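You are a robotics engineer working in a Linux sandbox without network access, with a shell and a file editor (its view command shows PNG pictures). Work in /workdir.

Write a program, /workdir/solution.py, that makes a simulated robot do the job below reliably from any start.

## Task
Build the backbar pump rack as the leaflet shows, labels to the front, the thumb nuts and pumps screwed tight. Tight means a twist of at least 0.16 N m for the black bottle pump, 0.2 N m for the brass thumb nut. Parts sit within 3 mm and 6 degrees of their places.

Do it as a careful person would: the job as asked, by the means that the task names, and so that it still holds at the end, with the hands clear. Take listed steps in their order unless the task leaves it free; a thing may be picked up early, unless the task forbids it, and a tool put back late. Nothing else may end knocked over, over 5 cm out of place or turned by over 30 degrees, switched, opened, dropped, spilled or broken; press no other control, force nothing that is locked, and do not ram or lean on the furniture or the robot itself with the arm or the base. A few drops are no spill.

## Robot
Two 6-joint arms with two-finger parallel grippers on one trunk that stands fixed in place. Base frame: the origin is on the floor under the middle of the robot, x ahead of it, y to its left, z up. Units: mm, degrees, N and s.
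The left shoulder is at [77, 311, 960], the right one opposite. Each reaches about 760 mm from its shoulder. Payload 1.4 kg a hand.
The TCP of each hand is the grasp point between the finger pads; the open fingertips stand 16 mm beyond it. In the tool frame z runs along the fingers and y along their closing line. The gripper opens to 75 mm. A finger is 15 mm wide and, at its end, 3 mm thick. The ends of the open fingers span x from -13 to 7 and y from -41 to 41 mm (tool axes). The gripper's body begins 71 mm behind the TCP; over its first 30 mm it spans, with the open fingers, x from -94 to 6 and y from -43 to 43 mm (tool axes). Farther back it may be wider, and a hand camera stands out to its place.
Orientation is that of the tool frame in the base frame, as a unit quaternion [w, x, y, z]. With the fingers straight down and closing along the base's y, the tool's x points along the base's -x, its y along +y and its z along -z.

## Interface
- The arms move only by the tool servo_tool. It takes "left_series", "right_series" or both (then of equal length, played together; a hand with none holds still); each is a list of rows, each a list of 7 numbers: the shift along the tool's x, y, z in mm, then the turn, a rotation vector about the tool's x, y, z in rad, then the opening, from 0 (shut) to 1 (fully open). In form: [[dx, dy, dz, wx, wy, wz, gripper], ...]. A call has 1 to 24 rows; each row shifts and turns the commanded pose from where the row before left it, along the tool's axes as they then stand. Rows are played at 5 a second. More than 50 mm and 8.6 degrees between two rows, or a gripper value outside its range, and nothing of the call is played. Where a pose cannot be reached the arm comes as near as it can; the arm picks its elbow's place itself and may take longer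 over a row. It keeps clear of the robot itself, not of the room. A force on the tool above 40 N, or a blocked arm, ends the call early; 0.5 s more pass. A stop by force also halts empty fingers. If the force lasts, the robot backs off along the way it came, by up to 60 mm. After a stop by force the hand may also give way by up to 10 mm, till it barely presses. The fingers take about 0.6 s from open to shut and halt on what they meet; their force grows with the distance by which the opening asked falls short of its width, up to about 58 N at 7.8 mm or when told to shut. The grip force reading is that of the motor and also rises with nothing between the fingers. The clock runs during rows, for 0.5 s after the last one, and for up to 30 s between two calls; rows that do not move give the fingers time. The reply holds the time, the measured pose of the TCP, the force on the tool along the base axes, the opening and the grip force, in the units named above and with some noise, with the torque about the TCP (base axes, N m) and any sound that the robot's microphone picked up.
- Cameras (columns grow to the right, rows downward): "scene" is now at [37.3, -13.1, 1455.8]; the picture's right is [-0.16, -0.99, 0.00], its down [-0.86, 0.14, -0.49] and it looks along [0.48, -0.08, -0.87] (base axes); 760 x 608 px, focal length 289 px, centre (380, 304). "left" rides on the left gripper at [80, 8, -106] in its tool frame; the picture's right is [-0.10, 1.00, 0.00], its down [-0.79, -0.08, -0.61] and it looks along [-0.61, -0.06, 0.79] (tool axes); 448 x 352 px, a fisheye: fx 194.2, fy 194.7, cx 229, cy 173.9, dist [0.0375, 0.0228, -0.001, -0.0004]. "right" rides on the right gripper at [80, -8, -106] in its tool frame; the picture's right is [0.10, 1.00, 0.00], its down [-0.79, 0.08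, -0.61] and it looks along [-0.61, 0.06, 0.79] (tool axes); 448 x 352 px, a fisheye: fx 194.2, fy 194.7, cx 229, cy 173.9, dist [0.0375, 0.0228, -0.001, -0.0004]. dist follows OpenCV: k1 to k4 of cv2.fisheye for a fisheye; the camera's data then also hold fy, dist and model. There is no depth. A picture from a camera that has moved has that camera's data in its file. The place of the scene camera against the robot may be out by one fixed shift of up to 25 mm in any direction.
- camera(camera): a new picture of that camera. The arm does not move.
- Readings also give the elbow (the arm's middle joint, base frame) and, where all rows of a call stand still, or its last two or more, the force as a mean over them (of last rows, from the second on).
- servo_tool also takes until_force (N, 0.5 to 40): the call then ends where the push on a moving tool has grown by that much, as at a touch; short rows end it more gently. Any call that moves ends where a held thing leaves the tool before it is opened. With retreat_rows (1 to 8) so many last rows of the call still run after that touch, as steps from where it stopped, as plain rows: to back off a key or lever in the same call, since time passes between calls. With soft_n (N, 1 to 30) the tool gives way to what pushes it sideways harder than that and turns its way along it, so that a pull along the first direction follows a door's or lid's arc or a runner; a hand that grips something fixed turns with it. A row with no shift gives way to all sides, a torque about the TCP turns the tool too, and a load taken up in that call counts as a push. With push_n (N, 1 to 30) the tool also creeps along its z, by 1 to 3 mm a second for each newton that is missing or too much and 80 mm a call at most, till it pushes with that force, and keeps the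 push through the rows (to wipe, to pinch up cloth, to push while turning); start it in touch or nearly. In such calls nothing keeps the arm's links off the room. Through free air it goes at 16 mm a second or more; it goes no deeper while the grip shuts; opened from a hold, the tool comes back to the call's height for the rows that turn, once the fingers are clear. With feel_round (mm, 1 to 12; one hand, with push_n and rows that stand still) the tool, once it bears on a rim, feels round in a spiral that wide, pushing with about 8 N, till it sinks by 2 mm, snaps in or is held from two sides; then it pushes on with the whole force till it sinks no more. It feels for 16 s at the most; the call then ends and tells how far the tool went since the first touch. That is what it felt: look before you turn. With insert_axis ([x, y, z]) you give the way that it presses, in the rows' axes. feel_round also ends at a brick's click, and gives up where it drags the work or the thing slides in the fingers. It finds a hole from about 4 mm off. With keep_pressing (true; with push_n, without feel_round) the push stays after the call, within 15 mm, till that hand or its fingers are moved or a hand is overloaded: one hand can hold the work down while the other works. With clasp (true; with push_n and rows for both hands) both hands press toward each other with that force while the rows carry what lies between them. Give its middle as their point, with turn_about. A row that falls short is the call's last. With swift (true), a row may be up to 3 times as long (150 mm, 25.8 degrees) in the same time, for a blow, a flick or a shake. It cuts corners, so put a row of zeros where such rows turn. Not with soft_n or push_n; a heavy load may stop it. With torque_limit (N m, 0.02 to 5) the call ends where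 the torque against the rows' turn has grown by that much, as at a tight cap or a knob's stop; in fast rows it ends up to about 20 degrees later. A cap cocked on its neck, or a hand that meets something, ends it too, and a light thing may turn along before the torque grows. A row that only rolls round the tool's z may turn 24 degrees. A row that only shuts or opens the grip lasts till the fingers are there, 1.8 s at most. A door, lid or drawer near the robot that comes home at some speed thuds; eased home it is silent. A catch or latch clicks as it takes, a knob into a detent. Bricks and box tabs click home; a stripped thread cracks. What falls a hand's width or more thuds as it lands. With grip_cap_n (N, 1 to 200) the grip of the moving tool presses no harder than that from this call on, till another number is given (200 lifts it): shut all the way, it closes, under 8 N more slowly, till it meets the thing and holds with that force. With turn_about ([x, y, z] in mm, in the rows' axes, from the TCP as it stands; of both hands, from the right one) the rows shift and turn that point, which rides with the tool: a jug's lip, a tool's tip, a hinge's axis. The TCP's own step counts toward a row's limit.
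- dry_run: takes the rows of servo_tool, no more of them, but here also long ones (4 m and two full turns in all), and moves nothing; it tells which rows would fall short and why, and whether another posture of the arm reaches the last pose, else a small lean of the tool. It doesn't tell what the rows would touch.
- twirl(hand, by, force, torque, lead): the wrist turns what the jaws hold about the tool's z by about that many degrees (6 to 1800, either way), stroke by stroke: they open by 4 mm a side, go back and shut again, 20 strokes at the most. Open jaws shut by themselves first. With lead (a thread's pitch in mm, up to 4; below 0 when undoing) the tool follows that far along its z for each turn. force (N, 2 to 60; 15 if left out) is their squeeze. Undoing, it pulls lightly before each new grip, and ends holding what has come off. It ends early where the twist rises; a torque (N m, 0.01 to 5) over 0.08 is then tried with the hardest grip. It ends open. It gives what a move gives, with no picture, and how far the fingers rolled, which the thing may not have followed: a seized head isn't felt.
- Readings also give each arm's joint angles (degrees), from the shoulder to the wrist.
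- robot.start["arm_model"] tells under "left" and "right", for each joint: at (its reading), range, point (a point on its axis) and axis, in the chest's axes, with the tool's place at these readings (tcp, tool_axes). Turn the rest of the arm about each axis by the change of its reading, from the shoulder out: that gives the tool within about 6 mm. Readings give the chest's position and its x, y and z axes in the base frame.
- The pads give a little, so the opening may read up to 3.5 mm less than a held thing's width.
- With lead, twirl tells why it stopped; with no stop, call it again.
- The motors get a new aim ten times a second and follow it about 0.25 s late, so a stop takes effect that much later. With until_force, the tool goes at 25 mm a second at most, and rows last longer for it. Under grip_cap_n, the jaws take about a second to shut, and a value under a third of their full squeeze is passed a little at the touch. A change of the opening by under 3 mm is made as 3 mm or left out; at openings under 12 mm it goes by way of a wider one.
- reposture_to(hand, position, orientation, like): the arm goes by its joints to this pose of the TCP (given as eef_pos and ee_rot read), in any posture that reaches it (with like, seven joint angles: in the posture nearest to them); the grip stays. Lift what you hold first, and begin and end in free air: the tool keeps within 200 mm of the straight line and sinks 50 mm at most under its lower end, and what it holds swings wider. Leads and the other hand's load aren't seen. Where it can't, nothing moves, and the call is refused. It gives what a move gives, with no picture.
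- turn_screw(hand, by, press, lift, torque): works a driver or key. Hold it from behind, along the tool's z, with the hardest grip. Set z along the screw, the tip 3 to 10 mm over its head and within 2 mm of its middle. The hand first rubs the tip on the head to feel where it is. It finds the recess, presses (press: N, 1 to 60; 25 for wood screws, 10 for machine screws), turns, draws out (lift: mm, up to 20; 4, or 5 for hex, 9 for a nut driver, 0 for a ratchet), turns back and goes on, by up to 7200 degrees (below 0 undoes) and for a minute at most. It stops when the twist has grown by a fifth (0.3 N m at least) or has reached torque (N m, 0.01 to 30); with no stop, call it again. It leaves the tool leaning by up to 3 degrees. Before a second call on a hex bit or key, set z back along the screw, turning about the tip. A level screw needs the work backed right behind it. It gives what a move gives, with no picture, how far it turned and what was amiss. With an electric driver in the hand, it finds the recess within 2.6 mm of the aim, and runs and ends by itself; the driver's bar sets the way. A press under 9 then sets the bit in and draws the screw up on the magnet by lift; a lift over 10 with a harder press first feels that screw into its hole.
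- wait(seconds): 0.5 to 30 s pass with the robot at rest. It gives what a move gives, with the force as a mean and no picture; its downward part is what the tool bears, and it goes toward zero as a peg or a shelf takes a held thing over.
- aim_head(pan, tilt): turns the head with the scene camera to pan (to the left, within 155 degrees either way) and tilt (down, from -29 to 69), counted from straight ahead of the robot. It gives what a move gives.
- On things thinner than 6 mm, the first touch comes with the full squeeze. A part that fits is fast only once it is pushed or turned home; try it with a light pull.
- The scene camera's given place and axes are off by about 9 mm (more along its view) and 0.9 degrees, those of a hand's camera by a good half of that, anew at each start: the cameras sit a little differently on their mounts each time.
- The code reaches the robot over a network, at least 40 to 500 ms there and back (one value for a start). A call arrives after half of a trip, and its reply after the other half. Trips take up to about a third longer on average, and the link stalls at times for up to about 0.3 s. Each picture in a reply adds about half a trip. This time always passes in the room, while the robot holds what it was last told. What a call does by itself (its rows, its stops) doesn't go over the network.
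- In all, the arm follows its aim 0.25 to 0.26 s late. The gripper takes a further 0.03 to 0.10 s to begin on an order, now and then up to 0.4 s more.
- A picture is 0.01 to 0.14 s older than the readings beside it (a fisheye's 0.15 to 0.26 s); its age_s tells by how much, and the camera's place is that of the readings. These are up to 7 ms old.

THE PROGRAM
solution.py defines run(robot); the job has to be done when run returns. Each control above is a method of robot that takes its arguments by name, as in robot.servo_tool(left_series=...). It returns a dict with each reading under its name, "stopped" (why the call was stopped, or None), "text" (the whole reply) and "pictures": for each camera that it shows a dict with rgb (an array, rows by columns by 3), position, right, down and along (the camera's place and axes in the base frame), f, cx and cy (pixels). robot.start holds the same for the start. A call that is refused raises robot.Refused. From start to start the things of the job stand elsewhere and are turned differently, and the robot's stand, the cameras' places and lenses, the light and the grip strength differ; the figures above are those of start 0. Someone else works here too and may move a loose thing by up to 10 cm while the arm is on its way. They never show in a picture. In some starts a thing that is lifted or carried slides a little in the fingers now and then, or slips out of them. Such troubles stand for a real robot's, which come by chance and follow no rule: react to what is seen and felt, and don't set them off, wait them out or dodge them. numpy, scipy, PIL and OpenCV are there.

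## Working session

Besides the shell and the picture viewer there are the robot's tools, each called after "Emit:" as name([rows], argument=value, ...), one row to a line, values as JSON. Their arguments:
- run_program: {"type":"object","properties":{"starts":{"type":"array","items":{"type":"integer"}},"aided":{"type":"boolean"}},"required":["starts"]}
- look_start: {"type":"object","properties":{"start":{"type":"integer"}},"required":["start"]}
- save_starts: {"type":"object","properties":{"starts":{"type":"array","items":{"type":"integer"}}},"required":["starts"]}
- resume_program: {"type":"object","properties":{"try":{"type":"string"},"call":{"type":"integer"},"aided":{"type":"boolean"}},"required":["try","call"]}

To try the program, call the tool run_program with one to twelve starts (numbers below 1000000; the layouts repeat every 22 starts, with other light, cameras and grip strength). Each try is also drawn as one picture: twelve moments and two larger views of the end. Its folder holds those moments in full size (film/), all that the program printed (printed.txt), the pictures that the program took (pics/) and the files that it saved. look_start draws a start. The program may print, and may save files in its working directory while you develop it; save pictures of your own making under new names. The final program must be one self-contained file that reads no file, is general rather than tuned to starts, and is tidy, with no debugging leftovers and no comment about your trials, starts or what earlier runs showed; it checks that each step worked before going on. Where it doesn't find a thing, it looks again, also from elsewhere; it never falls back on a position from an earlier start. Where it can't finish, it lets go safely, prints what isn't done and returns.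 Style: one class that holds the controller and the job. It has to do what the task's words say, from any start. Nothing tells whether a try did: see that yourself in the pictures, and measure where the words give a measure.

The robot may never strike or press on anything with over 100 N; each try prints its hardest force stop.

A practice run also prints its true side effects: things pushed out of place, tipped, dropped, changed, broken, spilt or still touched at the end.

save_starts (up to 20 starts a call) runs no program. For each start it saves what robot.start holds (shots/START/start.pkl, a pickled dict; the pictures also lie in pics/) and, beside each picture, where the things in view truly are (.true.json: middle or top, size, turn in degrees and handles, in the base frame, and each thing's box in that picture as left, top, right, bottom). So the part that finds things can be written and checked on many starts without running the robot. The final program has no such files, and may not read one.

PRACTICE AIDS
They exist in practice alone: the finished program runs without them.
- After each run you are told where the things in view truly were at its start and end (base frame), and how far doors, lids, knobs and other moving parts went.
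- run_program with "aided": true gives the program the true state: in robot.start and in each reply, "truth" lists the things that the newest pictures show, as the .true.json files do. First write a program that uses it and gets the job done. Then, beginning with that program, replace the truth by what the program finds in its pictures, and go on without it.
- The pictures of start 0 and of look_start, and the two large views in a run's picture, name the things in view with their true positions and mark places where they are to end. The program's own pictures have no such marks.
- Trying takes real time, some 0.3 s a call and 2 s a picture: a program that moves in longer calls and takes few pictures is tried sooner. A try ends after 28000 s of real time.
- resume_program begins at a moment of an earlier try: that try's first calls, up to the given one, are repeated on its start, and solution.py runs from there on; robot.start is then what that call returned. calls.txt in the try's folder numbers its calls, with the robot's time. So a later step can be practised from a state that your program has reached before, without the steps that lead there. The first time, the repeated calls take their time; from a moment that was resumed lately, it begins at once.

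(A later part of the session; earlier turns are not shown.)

```bash
cd /workdir; cat src/45_grips.py src/60_survey.py
```

```text
# ------------------------------------------------------------------ how parts are handled

PAD = np.array([0, 0, 8.0])  # the middle of the fingers' pads; a tilted finger ends about 10 lower
TILTS, ALL_TILTS, ROUND = np.r_[-25, np.arange(15, 86, 5.0)], np.arange(-180, 180, 10.0), np.arange(-180, 180, 7.5)


# A point of a part for the middle of the pads, the azimuths of the tool, the part's width there, how much
# wider the fingers open, a penalty, by how much the whole hand leans about the part's y, and how far the
# pads go past the point.
Hold = collections.namedtuple("Hold", "point azimuths width play penalty lean past", defaults=(0, 0, 0))


class Handling:
    """The grips for a kind of part, and the heights by which it is taken and put.

    lift takes the part clear of where it lies, depth is the way from the mouth of its place to its seat, and
    slack its room in that mouth. over is the height of what else it passes above the mouth, tail how far it
    reaches below its origin, fall how far above its seat it may be let go, and aside how far it has to be
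    drawn back for the camera to see past it. short is by how much it is aimed short of its place, and
    slide how far it may slide in the fingers. A part with a thread has a torque, a pitch and so many turns.
    relay is the handling by which it is left somewhere for a new grip, upright or in one of its other rests.
    twins are the turns that leave its outline as it is.
    """

    def __init__(self, shape, holds, lift, depth, slack, force, tilt=42, stands=True, over=0.0, tail=0.0,
                 topples=False, fall=4.0, aside=0.0, short=0.4, slide=7.0, torque=None, pitch=0, turns=0, relay_holds=(), rests=(), twins=()):
        self.shape, self.lift, self.depth, self.slack, self.force, self.stands = SHAPES[shape], lift, depth, slack, force, stands
        self.over, self.tail, self.fall, self.aside, self.short, self.slide = over, tail, fall, aside, short, slide
        self.torque, self.pitch, self.turns, self.topples = torque, pitch, turns, topples
        self.rests, self.twins = np.array([np.eye(4), *rests]), np.array([np.eye(4), *twins])
        relay = self.relay = copy.copy(self)
        relay.depth, relay.over, relay.slack, relay.fall, relay.torque = 0, 0, 2, 7, None
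        self.set_grips(holds, TILTS, ((TILTS - tilt) / 17) ** 2)
        relay.set_grips([hold._replace(azimuths=[a for a in hold.azimuths if a % 15 == 0]) for hold in (*holds, *relay_holds)],
                        ALL_TILTS, np.minimum(((ALL_TILTS - tilt) / 17) ** 2, 4))

    def set_grips(self, holds, tilts, costs):
        rows = np.array([(*hold.point, azimuth, tilt, cost, *hold[2:])
                         for hold in holds for azimuth in hold.azimuths for tilt, cost in zip(tilts, costs)])
        x, y, z, azimuths, tilts, costs, self.widths, plays, penalties, leans, past = rows.T
        self.grips = shift(x, y, z) @ turn(1, leans) @ turn(2, azimuths) @ shift(past) @ pointing(0, tilts) @ shift(*-PAD)
        self.openings, self.penalties = self.widths + plays, penalties + costs

    def closing(self):
        """For each grip, whether the gripper keeps clear of the part till it closes."""
        def gap(grip, opening):
            gripper = Part("gripper", gripper_shape(round(opening)), np.eye(4))
            return clearance([gripper], [grip], [Part("load", self.shape, np.eye(4))], floor=False)[0]

        return np.array([gap(grip, width + 4) > 0.5 and gap(grip, opening) > 0.5
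                         for grip, width, opening in zip(self.grips, self.widths, self.openings)])

    def from_above(self, pose):
        """For each grip, whether it can close on the part at a pose, from above and with a fairly level closing line."""
        back, across, along = (pose[2, :3] @ self.grips[:, :3, :3]).T
        return self.closing & (back < 0.75) & (np.abs(across) < 0.85) & (along < 0)

    def rise(self, pose):
        """How far up the part has to go from a pose to be free."""
        return self.lift + self.tail * upright(pose)


def lying(height, middle, rolls):
    """Rests with a part's axis level at a height, rolled about it."""
    return shift(z=height) @ turn(1, 90) @ turn(2, np.array(rolls, float)) @ shift(z=-middle)


def flipped(height, *axes):
    return [shift(z=height / 2) @ turn(axis, 180) @ shift(z=-height / 2) for axis in axes]


ALONG, SQUARE = (-90, 90), (-180, -90, 0, 90)
HANDLING = {
    "bottle": Handling("green bottle", [Hold((0, 0, 112), ROUND, 23, 22, past=4), Hold((0, 0, 112), ROUND, 23, 9, 6, past=4)],
                       30, BLOCK_TOP - BASE_TOP, 1.5, 45, fall=8, rests=lying(23.2, 58, SQUARE), twins=[turn(2, 90)],
                       relay_holds=[Hold((0, 0, z), SQUARE, 46.4, play, abs(z - 55) / 8 - play / 3 - past / 3, past=past)
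                                    for z in (20, 40, 60, 80) for play, past in ((9, 2), (18, 2), (9, -13))]
                       + [Hold((0, 0, 112), ROUND, 23, 9, 10, past=-3)]),
    "keeper": Handling("keeper", [Hold((0, y, z - abs(lean) / 7), ALONG, 40, 12, abs(y) / 25 + abs(lean) / 10 + 3 * (z - 7.2), lean)
                                  for y in (-108, -36, 0, 36, 108) for lean in (-15, -8, 0, 8, 15) for z in (7.2, 11)[:1 + (lean == 0)]],
                       25, STUD_TOP - POST_TOP, 1.1, 50, tilt=35, stands=False,
                       over=BASE_TOP + NECK_TOP - STUD_TOP, fall=7, aside=65, twins=flipped(PLATE, 1)),
    "nut": Handling("nut", [Hold((0, 0, 12.5), ROUND, 25.5, 16)], 25, STUD_TOP - POST_TOP - PLATE, 1.0, 50, stands=False,
                    short=1.1, slide=3.5, torque=0.32, pitch=1, turns=6.3, rests=[*flipped(13, 1), *lying(12.7, 9, ROUND[::4])],
                    relay_holds=[Hold((0, 0, z), ROUND, 25.5, play, 5 - play / 3) for z in (1.9, 9) for play in (7, 14)]),
    "pump": Handling("pump", [Hold((0, 0, 13.2), ROUND, 32, 16)], 12, NECK_TOP - COLLAR_SEAT, 1.2, 45, stands=False, tail=TUBE,
                     short=0.7, torque=0.27, pitch=3, turns=3, rests=lying(16, -10, (-120, 120)),
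                     relay_holds=[Hold((0, 0, 13.2), ROUND, 32, 7, 4), Hold((0, 0, 38), ROUND, 22.6, 12, 4)]
                     + [Hold((0, 0, z), ROUND, 4.6, 14, 4) for z in (-40, -80)]),
    "pan": Handling("pan", [Hold((0, side * 98.5, 14.7), (0, 180), 2.5, 9, 3) for side in (-1, 1)]
                    + [Hold((side * 23.2, y, 14.7), ALONG, 2.5, 9, abs(y) / 40) for side in (-1, 1) for y in (-60, -30, 0, 30, 60)]
                    + [Hold((0, y, 14.7), ALONG, 49, 9, abs(y) / 40 - 2) for y in (-70, -40, 0, 40, 70)], 25, 9, 1.7, 40,
                    fall=3, twins=flipped(15.6, 1)),
    "grate": Handling("grate", [Hold((0, 0, 22.5), ROUND, 12.4, 16)], 25, 13.6, 1.7, 40),
    "tag": Handling("green tag", [Hold((0, 0, 27), (0, 180), 50, 12), Hold((0, 0, 27), ALONG, 5, 12, 5),
                                  Hold((0, 0, 27), (0, 180), 50, 12, 6, past=-7.6)],
                    25, RAIL_TOP - BASE_TOP, 0.8, 25, stands=False, topples=True, rests=lying(2.3, 18, (0, 180)), twins=flipped(36, 0),
                    relay_holds=[Hold((x, 0, z), (0, 180), 50, 12, 1) for x in (-8.7, 0, 8.7) for z in (12, 24)]
                    + [Hold((x, y, 18), ALONG, 36, 12, 2, 90) for x in (-8.7, 8.7) for y in (-12, 12)]),
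}


def kind_of(name):
    return next(kind for kind in HANDLING if kind in name)


FIRST_TWIST = 45.0  # by which a thread is started
RELAY_COST = 6.0  # what one more change of grip takes from a plan's worth
GRAZING_COST = 20.0  # and what it takes if a finger may brush something
STEP = 7.5  # between the grips round a part
RAISED = shift(z=8)  # open fingers go round a part this much higher, over its neighbours
JITTER = (0.25, 0.25, 0.25, 0.05, 0.05, 0.05)  # how far one picture's camera may be from where it is reckoned
PLAY = (0.3, 0.3, 0.1, 0.05, 0.05, 0.15)  # how far a part may have shifted in the rack since the last picture
Plan = collections.namedtuple("Plan", "name hand grip width opening goal worth")


def copy_of(part):
    return Part(part.name, part.shape, part.pose)


def landing_spots(how):
    """Where to try a part, ahead of and beside the middle of its place, the likeliest first.

    The camera judges distance worst, and a part that is pressed on a rim slides ahead by itself.
    """
    spots = grid(1.3 * np.arange(-3, 4), 1.0 * np.arange(-2, 3)) * max(how.slack, 1)
    spots = spots[np.argsort(np.linalg.norm(spots / [1.7, 1], axis=1) + 0.01 * spots[:, 0])]
    return np.r_[spots[:1], spots[:5], spots[:19]] - [how.short, 0]


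def nozzle_zone(tool):
    """The angles from straight ahead between which a pump's nozzle is in the way of a closing finger."""
    return 1.37 * (180 - lean_of(tool)) - 14, 150


def first_grip(tools, pump):
    """The first of some tool poses, but for the last, at which the fingers close clear of a pump's nozzle."""
    ahead, (low, high) = (inverse(pump) @ tools[:-1])[:, :3, 2], nozzle_zone(tools[0])
    angle = np.abs(np.degrees(np.arctan2(ahead[:, 1], -ahead[:, 0])))
    return np.minimum(angle - low, high - angle).clip(0).argmin()


def assembly_steps():
    """For each step of the leaflet: the like parts that will do, the part that takes one, and its seats on that."""
    row, any_way = list(zip(COLOURS, (PITCH, 0, -PITCH))), turn(2, np.arange(0, 360, 30))
    rolled = np.concatenate([shift(POCKET_X, 0, POST_TOP + roll / 4) @ turn(1, -roll) @ EITHER_WAY for roll in (0, 6)])
    return [*(([f"{colour} bottle"], "rack", shift(POCKET_X, y, BASE_TOP) @ EITHER_WAY) for colour, y in row),
            (["keeper"], "rack", rolled),
            *((["nut 1", "nut 2"], "rack", shift(POCKET_X, y, POST_TOP + PLATE) @ any_way) for y in (POST_Y, -POST_Y)),
            *((["pump 1", "pump 2", "pump 3"], f"{COLOURS[i]} bottle", shift(z=COLLAR_SEAT)[None]) for i in (2, 1, 0)),
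            (["pan"], "rack", shift(PAN_X, 0, BASE_TOP) @ EITHER_WAY),
            (["grate"], "pan", shift(z=2) @ EITHER_WAY),
            *(([f"{colour} tag"], "rack", shift(SLOT_X, y, BASE_TOP) @ EITHER_WAY) for colour, y in row)]


    # -------------------------------------------------------------- finding things

    def reframe(self, pose, views):
        """Makes a pose the origin."""
        for hand in SIDE:
            self.base[hand] = inverse(pose) @ self.base[hand]
        for thing in list(views) + list(self.parts.values()):
            thing.pose = inverse(pose) @ thing.pose

    def others(self, *names):
        return [part for name, part in self.parts.items() if name not in names]

    def blockers(self, *names):
        """What may hide the named parts."""
        return self.others(*names) + [TABLE]

    def find(self, name, views, height=0.0, middle=(40, 0), reach=(280, 440), yaws=None, least=0.0):
        """Looks for a part that stands upright at a height, wherever no other part is."""
        shape, others = SHAPES[name.rstrip(" 123")], self.blockers(name)
        length, width = np.ptp(shape.skin, axis=0)[[1, 0]]
        yaws = np.arange(0, 180, 4 if length > 100 else 15 if length > 1.5 * width else 22.5) if yaws is None else yaws
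        known = [part for part in others if part.shape.colour]
        best, most = None, least
        for score, pose in guesses(views, shape, height, known, middle, reach, yaws):
            part = Part(name, shape, pose)
            (share,), (count,), _ = fit([([part], pose, [3, 3, 1, 0, 0, 2 + 400 / length])], [part], views, others)
            core = apply(part.pose, template(shape)[0])
            free = all(depth_in(core, other.planes()) > -1 for other in known)
            if free and score > 0.08 and share > 0.18 and score * share > most:
                best, most = part, score * share
        if best is None:
            raise Trouble(f"the {name} is not in sight")
        self.parts[name] = best
        self.say("found", name, most, to_twist(best.pose))
        best.pose = flat_pose(*best.pose[:3, 3], wrap(yaw_of(best.pose), 180))
        if "bottle" in name or "pump" in name:
            self.find_turn(best, views, np.arange(0, 180 if "bottle" in name else 360, 22.5))
            self.find_print(best, views)
        return best

    def find_turn(self, part, views, turns):
        """Tries turns of a part about its axis, for its label or its nozzle, and keeps the best."""
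        trials = [Part(part.name, part.shape, pose) for pose in part.pose @ turn(2, turns)]
        spread, others = [1, 1, 0.5, 0, 0, 7.5], self.blockers(part.name)
        fits = [fit([([trial], trial.pose, spread)], [trial], views, others, 2) for trial in trials]
        score = [count[0] * share[0] for share, count, _ in fits]
        part.pose = trials[np.argmax(score)].pose

    def find_print(self, part, views):
        """Of the poses that share a part's outline, takes that in which its print shows, or else the one right way up."""
        def worth(pose):
            return print_shown(Part(part.name, part.shape, pose), views, self.blockers(part.name)) + 0.02 * pose[2, 2]

        part.pose = max(part.pose @ HANDLING[kind_of(part.name)].twins, key=worth)

    def scene_view(self):
        view = View(self.robot.camera(camera="scene")["pictures"]["scene"])
        view.pose = self.base["left"] @ view.pose
        return view

    def set_support(self, name, carried, views):
        """Puts the stand or the holder under the row of three that it carries."""
        row = np.array([self.parts[n].pose[:2, 3] for n in carried])
        along = np.linalg.svd(row - row.mean(0))[2][0]
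        pose = flat_pose(*row.mean(0), 0, wrap(np.degrees(np.arctan2(along[1], along[0])) - 90 * (name == "holder"), 180))
        self.parts[name] = Part(name, SHAPES[name], pose)

    def survey(self):
        for hand in SIDE:
            self.swing(hand, PARKED)
        self.resync(hand)
        scene = self.scene_view()
        score, pose = guesses([scene], SHAPES["rack"], 0, [], (500, 0), (300, 600), np.arange(-60, 61, 5), 1, 6)[0]
        self.reframe(pose, [])
        tours = {hand: self.take_tour(hand) for hand in SIDE}
        for hand in SIDE:
            self.find_mount(hand, tours[hand])
        views = tours["left"] + tours["right"]
        self.calibrate(views)
        for aside in (8, -8):
            with contextlib.suppress(Trouble):
                return self.find_all(views)
            views += [view for hand in SIDE for view in self.take_tour(hand, aside)]
        self.find_all(views)

    def find_all(self, views):
        rack = Part("rack", SHAPES["rack"], guesses(views, SHAPES["rack"], 0, [], (0, 0), (70, 70), np.arange(-12, 13, 2), 1)[0][1])
        for spread in ([5, 5, 7, 0.5, 0.7, 1.5], [1, 1, 1, 0.5, 0.5, 0.5]):
            share = fit([([rack], rack.pose, spread)], [rack], views)[0][0]
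        self.say("rack", share)
        if share < 0.4:
            raise Trouble("the rack is not in sight")
        self.parts = {"rack": rack, "deck": Part("deck", SHAPES["deck"], self.base["right"])}
        self.reframe(rack.pose, views)
        self.find("leaflet", views, 0, (150, 0), (60, 120), np.arange(-12, 13, 3))
        pumps, tags = [f"pump {n}" for n in (1, 2, 3)], [f"{colour} tag" for colour in COLOURS]
        for name in pumps:
            self.find(name, views, STAND_TOP, yaws=np.arange(0, 360, 45))
        self.set_support("stand", pumps, views)
        for colour in COLOURS:
            self.find(f"{colour} bottle", views, yaws=np.arange(0, 90, 22.5))
        keeper = self.find("keeper", views, REST_TOP)
        self.parts["rest"] = Part("rest", SHAPES["rest"], keeper.pose @ shift(z=-REST_TOP))
        for name in ("pan", "grate"):
            self.find(name, views)
        for name in tags:
            self.find(name, views, HOLDER_FLOOR)
        self.set_support("holder", tags, views)
        holder = self.parts["holder"]
        fit([([holder], holder.pose, [2, 2, 0.5, 0, 0, 1.5])], [holder], views, self.blockers("holder"))
        for name in tags:
            slot = np.round(apply(inverse(holder.pose), self.parts[name].pose[:3, 3])[1] / PITCH)
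            self.parts[name].pose = holder.pose @ shift(0, slot * PITCH, HOLDER_FLOOR)
        for name in ("nut 1", "nut 2"):
            self.find(name, views, yaws=[0])
        for name, part in self.parts.items():
            if name not in ("rest", "rack", "deck", *tags):
                fit([([part], part.pose, [1.5, 1.5, 1, 0, 0, 2])], [part], views, self.blockers(name))
        self.mark_area()

    def mark_area(self):
        """Notes the corners of that part of the table over which the parts are spread."""
        points = np.concatenate([apply(part.pose, part.shape.skin) for part in self.others("leaflet", "deck")])
        self.area = np.array([points.min(0)[:2], points.max(0)[:2]])

    def say(self, *words):
        pass
```

```bash
cd /workdir; cat src/50_control.py
```

```text
# ------------------------------------------------------------------ the robot

TABLE_HEIGHT = 740.0
PARKED = np.array([-60.0, 0, 88, 80, 90, 0])
WRIST_TINT = np.array([1.035, 1, 0.937])
# Where each hand takes its first pictures: bearing from the rack's, distance, height, azimuth, tilt, roll.
TOUR = ((45, 250, 270, -15, 5, 0), (38, 370, 270, -50, 35, 20), (28, 460, 280, -50, 50, -15),
        (12, 445, 300, 10, 55, 25), (5, 340, 270, 35, 20, -20), (-14, 330, 260, 35, 10, 25),
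        (-7, 490, 270, 55, 45, 0), (6, 510, 250, 0, 35, -25), (20, 330, 330, -20, 40, 0))
# By how much a hand may be lifted and drawn back on its way.
DETOURS = ((30, 0), (70, 0), (120, 0), (170, 0), (30, 50), (80, 60), (140, 60), (200, 70), (150, 140), (260, 150))


class Trouble(Exception):
    """A step that did not work; it may be tried again."""


class Stopped(Trouble):
    """A move that the robot has ended early."""


class Friction:
    """Learns by how much an arm's joints trail their commands, and which way each last moved."""

    def __init__(self):
        self.edges, self.heading = FRICTION.copy(), np.zeros(6)

    def lead(self, side):
        """The command's lead for joints on the verge of going back (side -1) or forth (1), or in between."""
        return self.edges[0] + (side + 1) / 2 * (self.edges[1] - self.edges[0])

    def side(self, trailing):
        return np.clip(2 * (trailing - self.edges[0]) / np.maximum(self.edges[1] - self.edges[0], 0.2) - 1, -1, 1)

    def learn(self, trailing, moving):
        miss = np.clip(trailing - self.lead(self.heading), -0.6, 0.6) * moving
        self.edges = self.edges + miss * (0.2 + np.outer([-0.1, 0.1], self.heading))
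        middle = (self.edges - FRICTION).mean(0)
        self.edges = FRICTION + middle.clip(-1.1, 1.1) + (self.edges - FRICTION - middle).clip(-0.35, 0.35)

    def centre(self):
        """Forgets most of what was learnt of an error in the command."""
        self.edges = self.edges - 0.7 * (self.edges - FRICTION).mean(0)


class RackBuilder:
    """Poses are in the rack's frame, with z = 0 on the table, once the survey has found the rack."""

    def __init__(self, robot):
        self.robot, self.reply = robot, robot.start
        self.aim = {hand: self.read_pose(hand) for hand in SIDE}
        self.opening = dict.fromkeys(SIDE, OPEN)
        self.base = {hand: shift(z=-TABLE_HEIGHT) for hand in SIDE}
        self.zeros = {hand: np.zeros(6) for hand in SIDE}
        self.mount = {hand: inverse(self.aim[hand]) @ View(robot.start["pictures"][hand]).pose for hand in SIDE}
        self.friction, self.balance = {hand: Friction() for hand in SIDE}, dict.fromkeys(SIDE, 1.0)
        self.parts, self.held, self.built = {}, dict.fromkeys(SIDE), ["rack"]
        self.tried, self.lost, self.wanted, self.area = [], {}, None, None

    # -------------------------------------------------------------- where the hands are

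    def read_pose(self, hand):
        pose = shift(*self.reply[f"{hand}_eef_pos"])
        pose[:3, :3] = Rotation.from_quat(self.reply[f"{hand}_ee_rot"], scalar_first=True).as_matrix()
        return pose

    def gap(self, hand):
        return self.reply[f"{hand}_opening"]

    def read_joints(self, hand):
        """The joint angles that agree best with the readings of both the joints and the pose."""
        joints, read = np.delete(self.reply[f"{hand}_joint angles"], 2), self.read_pose(hand)
        pose = forward(hand, joints)
        slope, miss = jacobian(hand, joints, pose[:3, 3]), np.r_[read[:3, 3] - pose[:3, 3], to_twist(read @ inverse(pose))[3:]]
        return joints + np.linalg.solve(slope.T @ slope + np.eye(6), slope.T @ miss)

    def trailing(self, hand):
        return solve_arm(hand, self.aim[hand])[0] - self.read_joints(hand)

    def link_angles(self, hand):
        """Joint readings with bending and backlash added, but without the errors of the joints' zeros."""
        joints = self.read_joints(hand)
        return joints + sag(hand, joints) - BACKLASH * self.friction[hand].heading

    def joints(self, hand):
        return self.link_angles(hand) + self.zeros[hand]

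    def tool(self, hand, joints=None):
        return self.base[hand] @ forward(hand, self.joints(hand) if joints is None else joints)

    def reach(self, hand, poses):
        """Joint angles for poses of the tool, and how much the arm has to spare there."""
        joints, spare = solve_arm(hand, inverse(self.base[hand]) @ poses)
        read = joints - self.zeros[hand]
        return joints, np.minimum(spare, 2 * np.minimum(read - JOINT_MIN, JOINT_MAX - read).min(-1))

    def look(self, hand):
        view = View(self.robot.camera(camera=hand)["pictures"][hand], hand)
        view.joints, view.opening, view.mount = self.link_angles(hand), self.gap(hand), self.mount[hand]
        view.pose = self.tool(hand) @ view.mount
        view.tint(self.balance[hand])
        return view

    # -------------------------------------------------------------- moving

    def play(self, hand, aims, openings=None, **options):
        """Sends commanded poses, one a row, with the opening in mm for each; tells whether all were within reach."""
        openings = np.broadcast_to(self.opening[hand] if openings is None else openings, len(aims))
        rows, stretch, reached = [], 3 if options.get("swift") else 1, True
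        for aim, opening in zip(aims, openings):
            for pose in between(self.aim[hand], aim, 48 * stretch, 8.3 * stretch):
                twist = to_twist(inverse(self.aim[hand]) @ pose)
                twist *= np.abs(twist * [1, 1, 1, 10, 10, 10]).max() > 0.08  # only a row of zeros waits for the fingers
                step, spin = twist[:3].round(1), np.radians(twist[3:]).round(4)  # as fine as the robot takes them
                rows.append([*step.tolist(), *spin.tolist(), float(np.clip(opening / OPEN, 0, 1))])
                self.aim[hand] = self.aim[hand] @ from_twist(np.r_[step, np.degrees(spin)])
        for i in range(0, len(rows), 24):
            try:
                self.reply = self.robot.servo_tool(**{f"{hand}_series": rows[i:i + 24]}, **options)
            except self.robot.Refused as refusal:
                self.resync(hand)
                raise Trouble(f"a move of the {hand} arm was refused: {refusal}") from None
            self.opening[hand] = OPEN * rows[i:i + 24][-1][6]
            reached &= "out of reach" not in self.reply["text"]
            if self.reply["stopped"]:
                reason = self.reply["stopped"]
                self.resync(hand)
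                raise Stopped(f"the {hand} arm {reason}")
        if not reached:
            self.resync(hand)
        return reached

    def drive(self, hand, path, free=True, **options):
        """Takes the joints along a path of true angles, each led by its friction; free says that nothing is touched.

        A joint that is to stand still gets a command in the middle of its friction, which holds it best.
        """
        friction, read = self.friction[hand], self.read_joints(hand)
        steps = np.diff(np.r_[[self.joints(hand)], path], axis=0)
        side = friction.side(self.trailing(hand)) * steps.any(0)
        heading, run, commands = friction.heading, np.zeros(6), []
        for joints, step in zip(path, steps):
            side, heading = (np.clip(state + step / 0.12, -1, 1) for state in (side, heading))
            run = np.clip(run + step / 0.3, -1, 1)
            commands.append(joints - self.zeros[hand] - sag(hand, joints) + BACKLASH * heading + friction.lead(side))
        free &= self.play(hand, forward(hand, np.clip(commands, JOINT_MIN - 1, JOINT_MAX + 1)), **options)
        for _ in range(3):
            if free and np.abs(self.trailing(hand)).max() > 2:  # the arm may still be on its way
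                self.play(hand, [self.aim[hand]] * 2)
        moving, moved = (np.abs(run) > 0.9) & (run * side > 0.8), self.read_joints(hand) - read
        friction.heading = np.where(moving, np.sign(run), np.clip(friction.heading + moved / BACKLASH, -1, 1))
        self.note_drive(hand, path, run, side, free)
        if free and np.abs(self.trailing(hand)).max() > 3.5:
            lag = to_twist(inverse(self.read_pose(hand)) @ self.aim[hand])
            self.resync(hand)
            if np.linalg.norm(lag[:3]) > 14 or np.linalg.norm(lag[3:]) > 3.5:
                raise Trouble(f"something holds the {hand} arm up")
        elif free and np.abs(self.trailing(hand)).max() < 2:
            friction.learn(self.trailing(hand), moving | ~steps.any(0) & (np.abs(moved) > 0.3))

    def note_drive(self, *a):
        pass

    def follow(self, hand, poses, **options):
        joints, spare = self.reach(hand, np.asarray(poses))
        if spare.min() < -5:
            raise Trouble(f"the {hand} arm can't reach that far")
        self.drive(hand, joints, **options)

    def resync(self, hand):
        """Makes the commands known again; what ends one arm's move also sets the other's command to where it is."""
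        for arm in sorted(SIDE, key=lambda arm: arm == hand):
            self.friction[arm].centre()
            for lead in (self.friction[arm].lead(0) * (arm == hand), 0):
                pose = self.aim[arm] = forward(arm, np.clip(self.read_joints(arm) + lead, JOINT_MIN, JOINT_MAX))
                quaternion = Rotation.from_matrix(pose[:3, :3]).as_quat(scalar_first=True)
                with contextlib.suppress(self.robot.Refused):
                    self.reply = self.robot.reposture_to(hand=arm, position=pose[:3, 3].tolist(), orientation=quaternion.tolist())
                    break

    def glide(self, hand, goal, step=12, **options):
        self.follow(hand, between(self.tool(hand), goal, step, 6), **options)

    def swing(self, hand, joints):
        """Goes by the joints, through air that is known to be free."""
        start = self.joints(hand)
        count = int(np.abs(joints - start).max() / 4.5) + 2
        self.drive(hand, np.linspace(start, joints, count)[1:])

    def slopes(self, hand, spot):
        """The shift of a spot (tool frame) and the turn of the tool, per degree of each joint."""
        joints = self.joints(hand)
        return np.kron(np.eye(2), self.base[hand][:3, :3]) @ jacobian(hand, joints, apply(forward(hand, joints), spot))

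    def nudge(self, hand, steps):
        """Moves single joints by small steps, each with a run-up from above or from the side that it last came from."""
        way = np.where([1, 0, 0, 0, 1, 1] * (self.friction[hand].heading < 0), -1, 1)
        start = way * np.minimum(way * steps - RUN_UP, 0) * (steps != 0)
        self.drive(hand, self.joints(hand) + start + np.outer([0, 0, 0.4, 0.7, 0.88, 1], steps - start))

    def settle(self, hand, goal, spot, enough, hover=0.0, length=0.0):
        """Trims joints till a spot (tool frame) is where the goal pose has it; gives the miss that is left.

        With hover the spot stays that high, at the place from which a dip takes it there.
        length is that of a part whose ends have to be in place too.
        """
        usual = np.array([1, 1, 0.7, 0.12, 0.12, 0.08]) + np.radians(length) * np.array([0, 0, 0, 0.1, 0, 0.5])
        for trial in range(9):
            slope, tool = self.slopes(hand, spot), self.tool(hand)
            miss = np.r_[apply(goal, spot) - apply(tool, spot), to_twist(goal @ inverse(tool))[3:]]
            rise, height = slope[2], -miss[2]
            if hover:
                slope, miss = slope - np.outer(slope[:, 1], rise / rise[1]), miss + slope[:, 1] * height / rise[1]
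            weights = np.maximum(usual, np.linalg.norm(miss[3:]) > 2.8)
            error = np.linalg.norm(weights * miss)
            steps = best_steps(weights[:, None] * slope, weights * miss) * (error > enough * (1 + trial / 8))
            if hover and not -5.5 < height + rise @ steps - hover < 7:
                steps[1] = (hover - height - rise @ steps) / rise[1]
            self.say("  settle", trial, height, miss, steps)
            if trial == 8 or not steps.any():
                return error
            self.nudge(hand, steps)

    def dip(self, hand, spot, depth):
        """Lowers a spot (tool frame) by the shoulder joint alone, or lifts it."""
        shares = np.linspace(0, 1, int(max(depth / 2.5, -depth / 5)) + 2)[1:]
        step = np.eye(6)[1] * -depth / self.slopes(hand, spot)[2, 1]
        self.drive(hand, self.joints(hand) + np.outer(shares, step), free=depth < 0)

    def set_opening(self, hand, opening, **options):
        self.play(hand, [self.aim[hand]], opening, **options)

    # -------------------------------------------------------------- keeping clear

    def obstacles(self, hand, without=()):
        other = next(h for h in SIDE if h != hand)
        away = list(without) + [self.held[hand] and self.held[hand].name]
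        return ([part for name, part in self.parts.items() if name not in away]
                + [Part("other hand", gripper_shape(round(self.gap(other)), 20), self.tool(other))])

    def riding(self, hand, opening=None):
        """The gripper and what it holds, in the tool's frame."""
        opening = max(self.gap(hand), self.opening[hand]) if opening is None else opening
        return [Part("gripper", gripper_shape(round(opening), 4), np.eye(4))] + [p for p in [self.held[hand]] if p]

    def arm_gap(self, hand, joints, obstacles):
        """The gap between the obstacles and the forearm with the link that follows it."""
        elbow, knee, wrist = (apply(self.base[hand], frame[:3, 3]) for frame in links(hand, joints)[2:5])
        points = np.r_[np.linspace(elbow, knee, 6)[2:], np.linspace(knee, wrist, 3)[1:]]
        return depth_in(points, np.concatenate([p.planes() for p in obstacles])) - 42

    def detours(self, hand, pose, extra):
        """Joint angles for the pose, for poses above it, drawn back toward the shoulder, and for so many anywhere round it."""
        back = unit((apply(self.base[hand], shoulder(hand)) - pose[:3, 3]) * [1, 1, 0])
        found, random = [self.reach(hand, pose)[0]], np.random.default_rng(0)
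        moves = [(lift * Z + pull * back, np.eye(4)) for lift, pull in DETOURS]
        moves += zip(random.uniform((-1, -1, 0), 1, (extra, 3)) * random.uniform(30, 160, (extra, 1)), random_turns(random, extra, 10))
        for offset, tip in moves:
            joints, spare = self.reach(hand, shift(*offset) @ pose @ tip @ turn(1, np.array([0, -8, -16])))
            found += list(joints[spare > 3][:1])
        return found

    def route(self, hand, goal, extra):
        """Rows of joint angles for the shortest way found to a pose that keeps clear of everything, or None."""
        moving, obstacles, start = self.riding(hand), self.obstacles(hand), self.tool(hand)
        ends = np.array([start, goal])
        room = clearance(moving, ends, obstacles)
        stops = self.detours(hand, start, extra), self.detours(hand, goal, extra)

        def length(a, b):
            return np.abs(b - a) @ [9, 8, 7, 3.5, 3, 2] / 1.8

        @functools.cache
        def leg(a, b):
            a, b = stops[a[0]][a[1]], stops[b[0]][b[1]]
            path = np.linspace(a, b, int(length(a, b) / 9) + 2)[1:]
            poses = self.tool(hand, path)
            apart = np.linalg.norm(poses[:, None, :3, 3] - ends[:, :3, 3], axis=2)
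            gaps = clearance(moving, poses, obstacles)
            return path, gaps, np.min(gaps - np.minimum(18, np.min(room - 1.5 + 0.25 * apart, 1)))

        routes = sorted(itertools.product(range(len(stops[0])), range(len(stops[1]))), key=lambda r: sum(
            map(length, (stops[0][0], stops[0][r[0]], stops[1][r[1]]), (stops[0][r[0]], stops[1][r[1]], stops[1][0]))))
        best, margin = None, -12
        for i, j in routes:
            legs = [((0, 0), (0, i)), ((1, j), (1, 0)), ((0, i), (1, j))]
            if all(leg(*pair)[2] > margin for pair in legs):
                best, margin = [leg(*legs[k]) for k in (0, 2, 1)], min(leg(*pair)[2] for pair in legs)
                if margin >= 0:
                    break
        if best is None or min(b[1].min() for b in best) < min(1, room.min() - 2):
            return None
        path, gaps = (np.concatenate([b[k] for b in best]) for k in (0, 1))
        path, gaps = np.r_[[stops[0][0]], path], np.r_[room[0], gaps]
        strides = np.r_[0, np.maximum(length(path[:-1], path[1:]), 1e-3)]
        covered = np.cumsum(strides)
        speed = np.minimum(np.clip(1.6 * ndimage.minimum_filter1d(gaps, 3), 10, 40), 10 + np.minimum(covered, covered[-1] - covered))
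        clock = np.cumsum(strides / speed)
        ticks = np.linspace(0, clock[-1], int(clock[-1]) + 2)[1:]
        return np.transpose([np.interp(ticks, clock, column) for column in path.T])

    def travel(self, hand, goal):
        for extra in (0, 70):
            path = self.route(hand, goal, extra)
            if path is not None:
                return self.drive(hand, path)
        raise Trouble(f"no free way for the {hand} hand")

    def park(self, hand):
        self.travel(hand, self.tool(hand, PARKED))

    # -------------------------------------------------------------- calibration

    def camera_pose(self, hand, link_angles, errors):
        seat = shift(*shoulder(hand)) @ from_twist(errors[12:]) @ shift(*-shoulder(hand))
        return self.base[hand] @ seat @ forward(hand, link_angles + errors[:6]) @ self.mount[hand] @ from_twist(errors[6:12])

    def find_mount(self, hand, views):
        """Seats the camera on its gripper by the outline of the fingers, and balances its colours by the wrist."""
        steady = copy.copy(views[0])
        steady.rgb = np.percentile([view.rgb for view in views], 60, axis=0).astype(np.uint8)
        wrist = steady.rgb[-27:-7, 200:260].mean((0, 1)) + 6
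        self.balance[hand] = np.clip(wrist[1] * WRIST_TINT / wrist, 0.85, 1.18)
        for view in views + [steady]:
            view.tint(self.balance[hand])
        steady.pose, steady.mount = self.mount[hand], None
        fingers = Part("fingers", finger_outline(), np.eye(4))
        share = fit([([steady], shift(*steady.pose[:3, 3]), [5, 4, 5, 0.4, 0.4, 0.4])], [fingers], [steady])[0]
        if share[0] < 0.35:
            raise Trouble(f"the {hand} camera doesn't see its fingers")
        self.mount[hand] = steady.pose
        for view in views:
            view.pose, view.mount = self.tool(hand, view.joints) @ steady.pose, steady.pose

    def calibrate(self, views):
        """Finds the errors of the joints' zeros and of the seats from features that the pictures share."""
        features = [find_features(view, ndimage.binary_erosion(view.open_sight(), iterations=3)) for view in views]
        matches = {(i, j): match_features(features[i][1], features[j][1])
                   for i, j in itertools.combinations(range(len(views)), 2)
                   if views[i].pose[:3, 2] @ views[j].pose[:3, 2] > 0.5}
        count, own = len(views), {"left": slice(0, 18), "right": slice(18, 36)}
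        spread = np.r_[ERROR_SPREAD, ERROR_SPREAD, np.tile([0.3, 0.3, 0.3, 0.06, 0.06, 0.06], count)]
        state = np.zeros(len(spread))
        for tolerance in (0.12, 0.05, 0.015, 0.006):
            points, *sightings = landmarks(views, [f[0] for f in features], matches, tolerance)
            if len(points) < 100:
                raise Trouble("the hand cameras see too little to calibrate the arms")
            for _ in range(6):
                slope = np.c_[np.zeros((6 * count, 36)), np.eye(6 * count)]
                for i, view in enumerate(views):
                    first, *nudged = (self.camera_pose(view.hand, view.joints, state[own[view.hand]] + nudge)
                                      for nudge in np.r_[np.zeros((1, 18)), 0.01 * np.eye(18)])
                    slope[6 * i:6 * i + 6, own[view.hand]] = np.transpose([to_twist(inverse(first) @ p) for p in nudged]) / 0.01
                normal, pull, follow, self.error = reduce_bundle(views, points, *sightings)
                step = np.linalg.solve(slope.T @ normal @ slope + np.diag(spread ** -2), slope.T @ pull - state / spread ** 2)
                state, points = state + step, follow(slope @ step)
                for view, twist in zip(views, state[36:].reshape(-1, 6)):
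                    view.pose = self.camera_pose(view.hand, view.joints, state[own[view.hand]]) @ from_twist(twist)
        for hand in SIDE:
            errors = state[own[hand]]
            self.base[hand] = self.base[hand] @ shift(*shoulder(hand)) @ from_twist(errors[12:]) @ shift(*-shoulder(hand))
            self.zeros[hand], self.mount[hand] = errors[:6], self.mount[hand] @ from_twist(errors[6:12])
        self.state, self.points = state, len(points)

    def take_tour(self, hand, aside=0.0):
        """Pictures of the table from high above it, in many postures; aside turns the whole tour inward."""
        middle = apply(self.base[hand], shoulder(hand)) * [1, 1, 0]
        toward, side, views = np.degrees(np.arctan2(-middle[1], -middle[0])), SIDE[hand], []
        for bearing, distance, height, azimuth, tilt, roll in TOUR:
            pose = shift(*middle) @ turn(2, toward + side * (bearing - aside)) @ shift(distance, 0, height)
            self.swing(hand, self.reach(hand, pose @ pointing(side * azimuth, tilt) @ turn(2, roll))[0])
            views.append(self.look(hand))
        self.swing(hand, PARKED)
        return views
```

```bash
cd /workdir; sed -n 1,260p src/70_handling.py
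```

```text
    # -------------------------------------------------------------- keeping track

    def match(self, names, views, *spreads, carried=(), least=0.3):
        """Moves parts together to where the views show them; tells whether they were seen there.

        All but the first may also shift a little by themselves. A later spread is tried if the fit is poor.
        """
        best, top = [], least
        for k, spread in enumerate(spreads):
            trials, shots = [copy_of(self.parts[name]) for name in names], [copy.copy(view) for view in views]
            loose = ([(trials, shift(*trials[0].pose[:3, 3]), spread)] + [([trial], trial.pose, PLAY) for trial in trials[1:]]
                     + [([view], shift(*view.pose[:3, 3]), JITTER) for view in shots if len(views) > 1])
            share, count, doubt = fit(loose, trials, shots, self.blockers(*names) + list(carried))
            self.say("match", names[0], len(views), share, count.sum(), to_twist(inverse(self.parts[names[0]].pose) @ trials[0].pose), doubt[:3])
            score = share @ count / max(count.sum(), 10) - 0.08 * k
            if score > top:
                best, top = trials, score
            if top > 0.55:
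                break
        for trial in best:
            self.parts[trial.name].pose = trial.pose
        return bool(best)

    def confirm(self, name, views):
        """Locates a part from some views; tells whether the last one shows it by itself."""
        spread = np.array([2, 2, 0.5, 0.1, 0.1, 2]) * (1.5 if len(views) == 1 else 1)
        return self.match([name], views[-1:], spread) and self.match([name], views, (1.5, 1.5, 0.5, 0.1, 0.1, 1.5))

    def look_from(self, hand, pose):
        self.travel(hand, pose)
        return self.look(hand)

    def carried(self, hand):
        return self.tool(hand) @ self.held[hand].pose

    def holds(self, hand):
        return bool(self.held[hand]) and self.gap(hand) > max(self.held[hand].width - 4.5, 0.4)

    def has_slid(self, hand):
        held = self.held[hand]
        return (apply(inverse(held.pose), PAD) - apply(held.grip, PAD))[2] > held.how.slide or lean_of(held.grip @ held.pose) > 10

    def check_grip(self, hand, view):
        """Sees how the held part sits in the fingers; it slides down and swings more readily than it shifts."""
        held, tool = self.held[hand], view.pose @ inverse(view.mount)
        if not self.holds(hand):
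            raise Trouble(f"the {held.name} has slipped out")
        frame, trials = flat_pose(*apply(tool, PAD), yaw_of(tool @ turn(2, 90)) + 90), []
        swing = min(np.ptp(held.shape.skin, axis=0).max() / 60, 1)
        for spread in ((0.4, 0.4, 2, 0.6, 2.5 * swing, 1.5), (2, 0.6, 6, 2, 10 * swing, 3)):
            trial = Part(held.name, held.shape, tool @ held.taken)
            (share,), (count,), doubt = fit([([trial], frame, spread)], [trial], [view], self.blockers())
            self.say("in hand", held.name, share, count, to_twist(inverse(frame) @ trial.pose @ inverse(tool @ held.taken) @ frame), doubt, self.gap(hand))
            trials.append((share - 0.13 * len(trials), trial))
            if share > 0.42:
                break
        share, trial = max(trials, key=lambda pair: pair[0])
        self.say("colour", colour_shown(Part(held.name, held.shape, tool @ held.pose), view))
        if share > 0.2:
            held.pose = inverse(tool) @ trial.pose
            held.taken = held.taken if trial is trials[0][1] else held.pose
        elif colour_shown(Part(held.name, held.shape, tool @ held.pose), view) < 0.5:
            raise Trouble(f"the {held.name} is not in the fingers as it was")

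    def sight(self, hand, host):
        """Looks at the held part, at the rack and at the part of it that is worked on."""
        for part in map(self.parts.get, self.built[1:]):  # a part's play in its seat has to be seen again and again
            part.pose = self.place_of(part) @ from_twist(0.7 * to_twist(inverse(self.place_of(part)) @ part.pose))
        for _ in range(2):
            view, carried = self.look(hand), []
            if self.held[hand]:
                self.check_grip(hand, view)
                if self.has_slid(hand):
                    raise Trouble(f"the {self.held[hand].name} has slid in the fingers")
                carried = [Part("load", self.held[hand].shape, self.carried(hand))]
            if self.match(self.built, [view], (1.2, 1.2, 0.6, 0.12, 0.12, 0.4), (5, 5, 2, 0.3, 0.3, 1.6), carried=carried, least=0.4):
                if host != "rack":
                    self.match([host], [view], (0.6, 0.6, 0.2, 0.2, 0.2, 0.7), carried=carried)
                self.judge(hand)
                return view
        raise Trouble("the rack is not where it was")

    def viewpoints(self, hand, name, pose):
        """Tool poses from which to see a part: high above it, then on either side of the line of sight at a pose."""
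        spot, others = apply(pose, PAD), self.obstacles(hand)
        azimuth, tilt, distance = grid(ROUND[::2], (10, 25, 40, 55), (55, 90, 130, 190)).T
        poses = shift(*spot) @ pointing(azimuth, tilt) @ shift(z=-distance)
        joints, spare = self.reach(hand, poses)
        eyes, ahead = apply(poses, self.mount[hand][:3, 3]), unit(spot - apply(pose, self.mount[hand][:3, 3]))
        across, height = np.cross(ahead, unit(spot - eyes)), np.minimum(poses[:, 2, 3], eyes[:, 2] - 20)
        ease = -np.abs(joints - self.reach(hand, pose)[0]).max(1) / 180 - np.abs(joints[:, 4] - 90) ** 3 / 2e6
        worth = ease + 170 * np.linalg.norm(across, axis=1) / np.linalg.norm(spot - eyes, axis=1)
        planes = np.concatenate([p.planes(3) for p in others if p.name != name])

        def best(worth, allowed):
            return list(itertools.islice((i for i in np.argsort(-worth) if allowed[i] and spare[i] > 8
                                          and not hidden(spot[None], eyes[i], planes, own=True)[0]
                                          and clearance(self.riding(hand), poses[[i]], others)[0] > 18
                                          and self.arm_gap(hand, joints[i], others) > 10), 1))

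        sides = sorted(best(worth, across[:, 2] > 0.25) + best(worth, across[:, 2] < -0.25),
                       key=lambda i: np.abs(joints[i] - self.joints(hand)).max())
        return poses[best(ease + np.minimum(height, 160) / 40 - distance / 200, height > 80) + sides]

    # -------------------------------------------------------------- taking

    def staleness(self, name, hand, grips):
        """A penalty for grips like those that have been tried already."""
        return sum((5 * np.exp(-np.abs(grips[:, :3, 2] - tried.grip[:3, 2]).sum(1) / 0.5)
                    for tried in self.tried if (tried.name, tried.hand) == (name, hand)), np.zeros(len(grips)))

    def ease(self, hand, poses, ends):
        """How well an arm gets to rows of tool poses, of which some are the ends of its way; -inf where it doesn't."""
        joints, spare = self.reach(hand, poses)
        ease = (-10 * np.exp(-spare[:, ends].min(1).clip(0) / 30) - 6 * np.exp(-spare.min(1).clip(0) / 8)
                - np.abs(joints[..., 4] - 90).max(1) ** 3 / 1e5)
        return np.where(spare.min(1) > 2, ease, -np.inf), joints

    def plan(self, parts, goals, how):
        """The best way, of those not tried in vain, by which one of some like parts gets to one of the goal poses."""
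        options = []
        for part, hand, (k, goal) in itertools.product(parts, SIDE, enumerate(goals)):
            rows = np.flatnonzero(how.from_above(part.pose) & how.from_above(goal))
            grips = how.grips[rows]
            take, put = part.pose @ grips, goal @ shift(z=how.depth if how.torque else 0) @ grips
            last = goal @ flat_pose(0, 0, how.depth - 3, -FIRST_TWIST) @ grips if how.torque else put
            poses = np.stack([take, shift(z=15) @ take @ shift(z=-25), shift(z=how.rise(part.pose)) @ take, last, last @ shift(z=-30),
                              shift(z=how.depth + how.over + how.tail * upright(goal) + 18) @ goal @ grips, put], 1)
            ease, joints = self.ease(hand, poses, [0, 3, 6])
            ease -= how.penalties[rows] + lean_of(goal) * upright(goal) / 3 + self.staleness(part.name, hand, grips)
            options += [(ease[i], part, hand, k, rows[i], poses[i], joints[i]) for i in np.flatnonzero(np.isfinite(ease))]
        best, top = None, -np.inf
        for ease, part, hand, k, i, poses, joints in sorted(options, key=lambda o: -o[0]):
            if ease + 10 <= top:
                break
            others = self.others(part.name)
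            gripper = Part("gripper", gripper_shape(round(how.openings[i]), 2), np.eye(4))
            planes = np.concatenate([p.planes() for p in others])
            ease -= 3 * sum(hidden(apply(pose, [PAD]), apply(pose, self.mount[hand][:3, 3]), planes, own=True)[0] for pose in poses[[0, 6]])
            gap = clearance([gripper], poses[[0, 1, 3, 4]], others).min() if ease + 10 > top else -np.inf
            ease -= (gap < 0.5) * (GRAZING_COST - 4 * gap)
            if gap < -2.5 or ease + 10 <= top:
                continue
            room = min(10, *clearance([gripper], shift(z=7) @ poses, others), *(self.arm_gap(hand, q, others) for q in joints[[0, 3]]))
            if room > (1 if gap >= 0.5 else -2) and ease + room > top:
                best, top = Plan(part.name, hand, how.grips[i], how.widths[i], how.openings[i], k, ease + room), ease + room
                self.report = np.array([top, room, self.reach(hand, poses)[1].min(), self.reach(hand, poses[[0, 6]])[1].min()])
        return best

    def use(self, hand):
        """Parks the other hand, out of this one's way."""
        for other in SIDE:
            if other != hand and np.abs(self.joints(other) - PARKED).max() > 6:
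                self.park(other)

    def take(self, plan):
        """Picks a part up."""
        name, hand, grip, width = plan[:4]
        part, how, views = self.parts[name], HANDLING[kind_of(name)], []
        self.say("plan", name, hand, self.report, yaw_of(part.pose @ grip @ turn(2, 180)), 180 - lean_of(grip), width)
        self.use(hand)
        self.opening[hand], self.wanted = plan.opening, name
        stations = self.viewpoints(hand, name, part.pose @ grip)
        for pose in stations:
            views.append(self.look_from(hand, pose))
            if not self.confirm(name, views):  # not every side shows a part well
                views[-1] = self.look_from(hand, stations[0])
                if not self.confirm(name, views):
                    raise Trouble(f"the {name} is not where it was")
        self.tried.append(plan)
        self.travel(hand, shift(z=15) @ part.pose @ grip @ shift(z=-25))
        self.glide(hand, shift(z=13) @ part.pose @ grip, 8)
        self.match([name], views[-2:] + [self.look(hand)], (1.5, 1.5, 0.5, 0.1, 0.1, 1.5))
        self.settle(hand, part.pose @ grip, PAD, 1.5, hover=10)
        if self.settle(hand, part.pose @ grip, PAD, 1.2) > 4.5:
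            raise Trouble(f"the fingers don't get round the {name}")
        heights = apply(part.pose, part.shape.skin)[:, 2]
        if np.ptp(heights) < 8 and heights.min() < 10:  # the fingertips go down to what a flat part lies on
            self.dip(hand, PAD, 3.5)
        seat = inverse(self.tool(hand)) @ part.pose
        self.set_opening(hand, 0, grip_cap_n=how.force)
        self.say("closed", self.gap(hand), self.reply[f"{hand}_finger_force"])
        if not max(width - 4.5, 0.4) < self.gap(hand) < width + 3:
            raise Trouble(f"the fingers missed the {name}")
        held = self.held[hand] = Part(name, part.shape, shift(y=-apply(seat @ grip, PAD)[1]) @ seat)
        held.taken, held.source, held.how, held.seat, held.to_go = held.pose, part.pose, how, None, 0
        held.grip, held.width, held.opening = grip, width, plan.opening
        del self.parts[name]
        if upright(part.pose):
            self.glide(hand, shift(z=how.rise(part.pose)) @ self.tool(hand), 8)
        else:
            self.lift_clear(hand, 20)
        self.check_grip(hand, self.look(hand))

    # -------------------------------------------------------------- putting

    def move_part(self, hand, pose, step=3, **options):
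        self.glide(hand, pose @ inverse(self.held[hand].pose), step, **options)

    def hover(self, hand, pose, enough):
        """Brings the held part to where a dip takes it to a pose."""
        held = self.held[hand]
        length = np.ptp(held.shape.skin[:, 1])
        return self.settle(hand, pose @ inverse(held.pose), held.pose[:3, 3], enough, 9 + held.how.over, length * (length > 40))

    def enter(self, hand):
        """Feels for the mouth of its place with the held part, touch by touch, till the part goes in."""
        held, how, rim = self.held[hand], self.held[hand].how, [0.2]

        def past_mouth():
            return (self.carried(hand) - self.place_of(held))[:3, 3] - how.depth * Z

        for touch, spot in enumerate(landing_spots(how)):
            offset = shift(*apply(turn(2, yaw_of(self.tool(hand) @ turn(2, 90)) - 90), np.r_[spot, how.depth]))
            self.hover(hand, offset @ self.place_of(held), 1.5 * how.slack)
            self.sight(hand, held.host)
            goal, inside = self.place_of(held), max(np.percentile(rim, 60) - 1.4, -2.3)
            error = self.hover(hand, offset @ goal, 0.45 * how.slack)
            for _ in range(2):
                self.dip(hand, held.pose[:3, 3], past_mouth()[2] + 5.5)
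                if past_mouth()[2] < inside - 0.8 or self.trailing(hand)[1] > 1.1:
                    break
            self.say("touched", touch, spot, error, apply(turn(2, -yaw_of(self.tool(hand) @ turn(2, 90)) + 90), past_mouth()), self.trailing(hand))
            if past_mouth()[2] > inside and not how.torque:
                self.wiggle(hand, shift(z=-5) @ offset @ goal)
                self.say("wiggled", apply(turn(2, -yaw_of(self.tool(hand) @ turn(2, 90)) + 90), past_mouth()))
            rim.append(past_mouth()[2])
            if rim[-1] < inside and np.linalg.norm(past_mouth()[:2]) < 4 + how.slack + 0.1 * touch:
                if self.take_thread(hand) if how.torque else self.lower(hand, goal):
                    self.say("entered", touch, apply(turn(2, -yaw_of(self.tool(hand) @ turn(2, 90)) + 90), past_mouth()))
                    return
                if not how.torque:
                    self.move_part(hand, shift(z=how.depth + how.over + 3) @ goal, free=False)
            for _ in range(3):
                if past_mouth()[2] < how.over + 5:
                    self.dip(hand, held.pose[:3, 3], past_mouth()[2] - how.over - 11)
        raise Trouble(f"the {held.name} doesn't go in")

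    def wiggle(self, hand, pose):
        """Presses the held part toward a pose while turning it to and fro."""
        held = self.held[hand]
        swing = np.degrees(4 / np.ptp(held.shape.skin[:, 1])) * np.array([0.5, 1, 0.3, -0.4, -1, -0.4, 0])
        axis = shift(*pose[:3, 3])
        self.follow(hand, axis @ turn(2, swing) @ inverse(axis) @ pose @ inverse(held.pose), free=False)

    def take_thread(self, hand):
        """Twists the held part, and tries by a light pull whether its thread has taken.

        A pump ends facing the way that it faced when the thread took, so it is started a second time from the front.
        """
        held, start = self.held[hand], self.carried(hand)
        stages = [0, -FIRST_TWIST] + [-yaw_of(inverse(self.place_of(held)) @ start), -FIRST_TWIST] * bool(held.how.tail)
        for first, last in zip(stages, stages[1:]):
            self.follow(hand, shift(z=-2) @ start @ turn(2, np.linspace(first, last, 10)[1:]) @ inverse(held.pose), free=False)
            self.say("stage", yaw_of(inverse(self.place_of(held)) @ self.carried(hand)), (self.carried(hand) - start)[:3, 3], self.trailing(hand))
        twisted = self.carried(hand)
        self.say("twisted", (twisted - start)[:3, 3])
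        if np.linalg.norm((twisted - start)[:2, 3]) < 4.5:
            self.move_part(hand, shift(z=9.5) @ twisted, 3.5, free=False)
```

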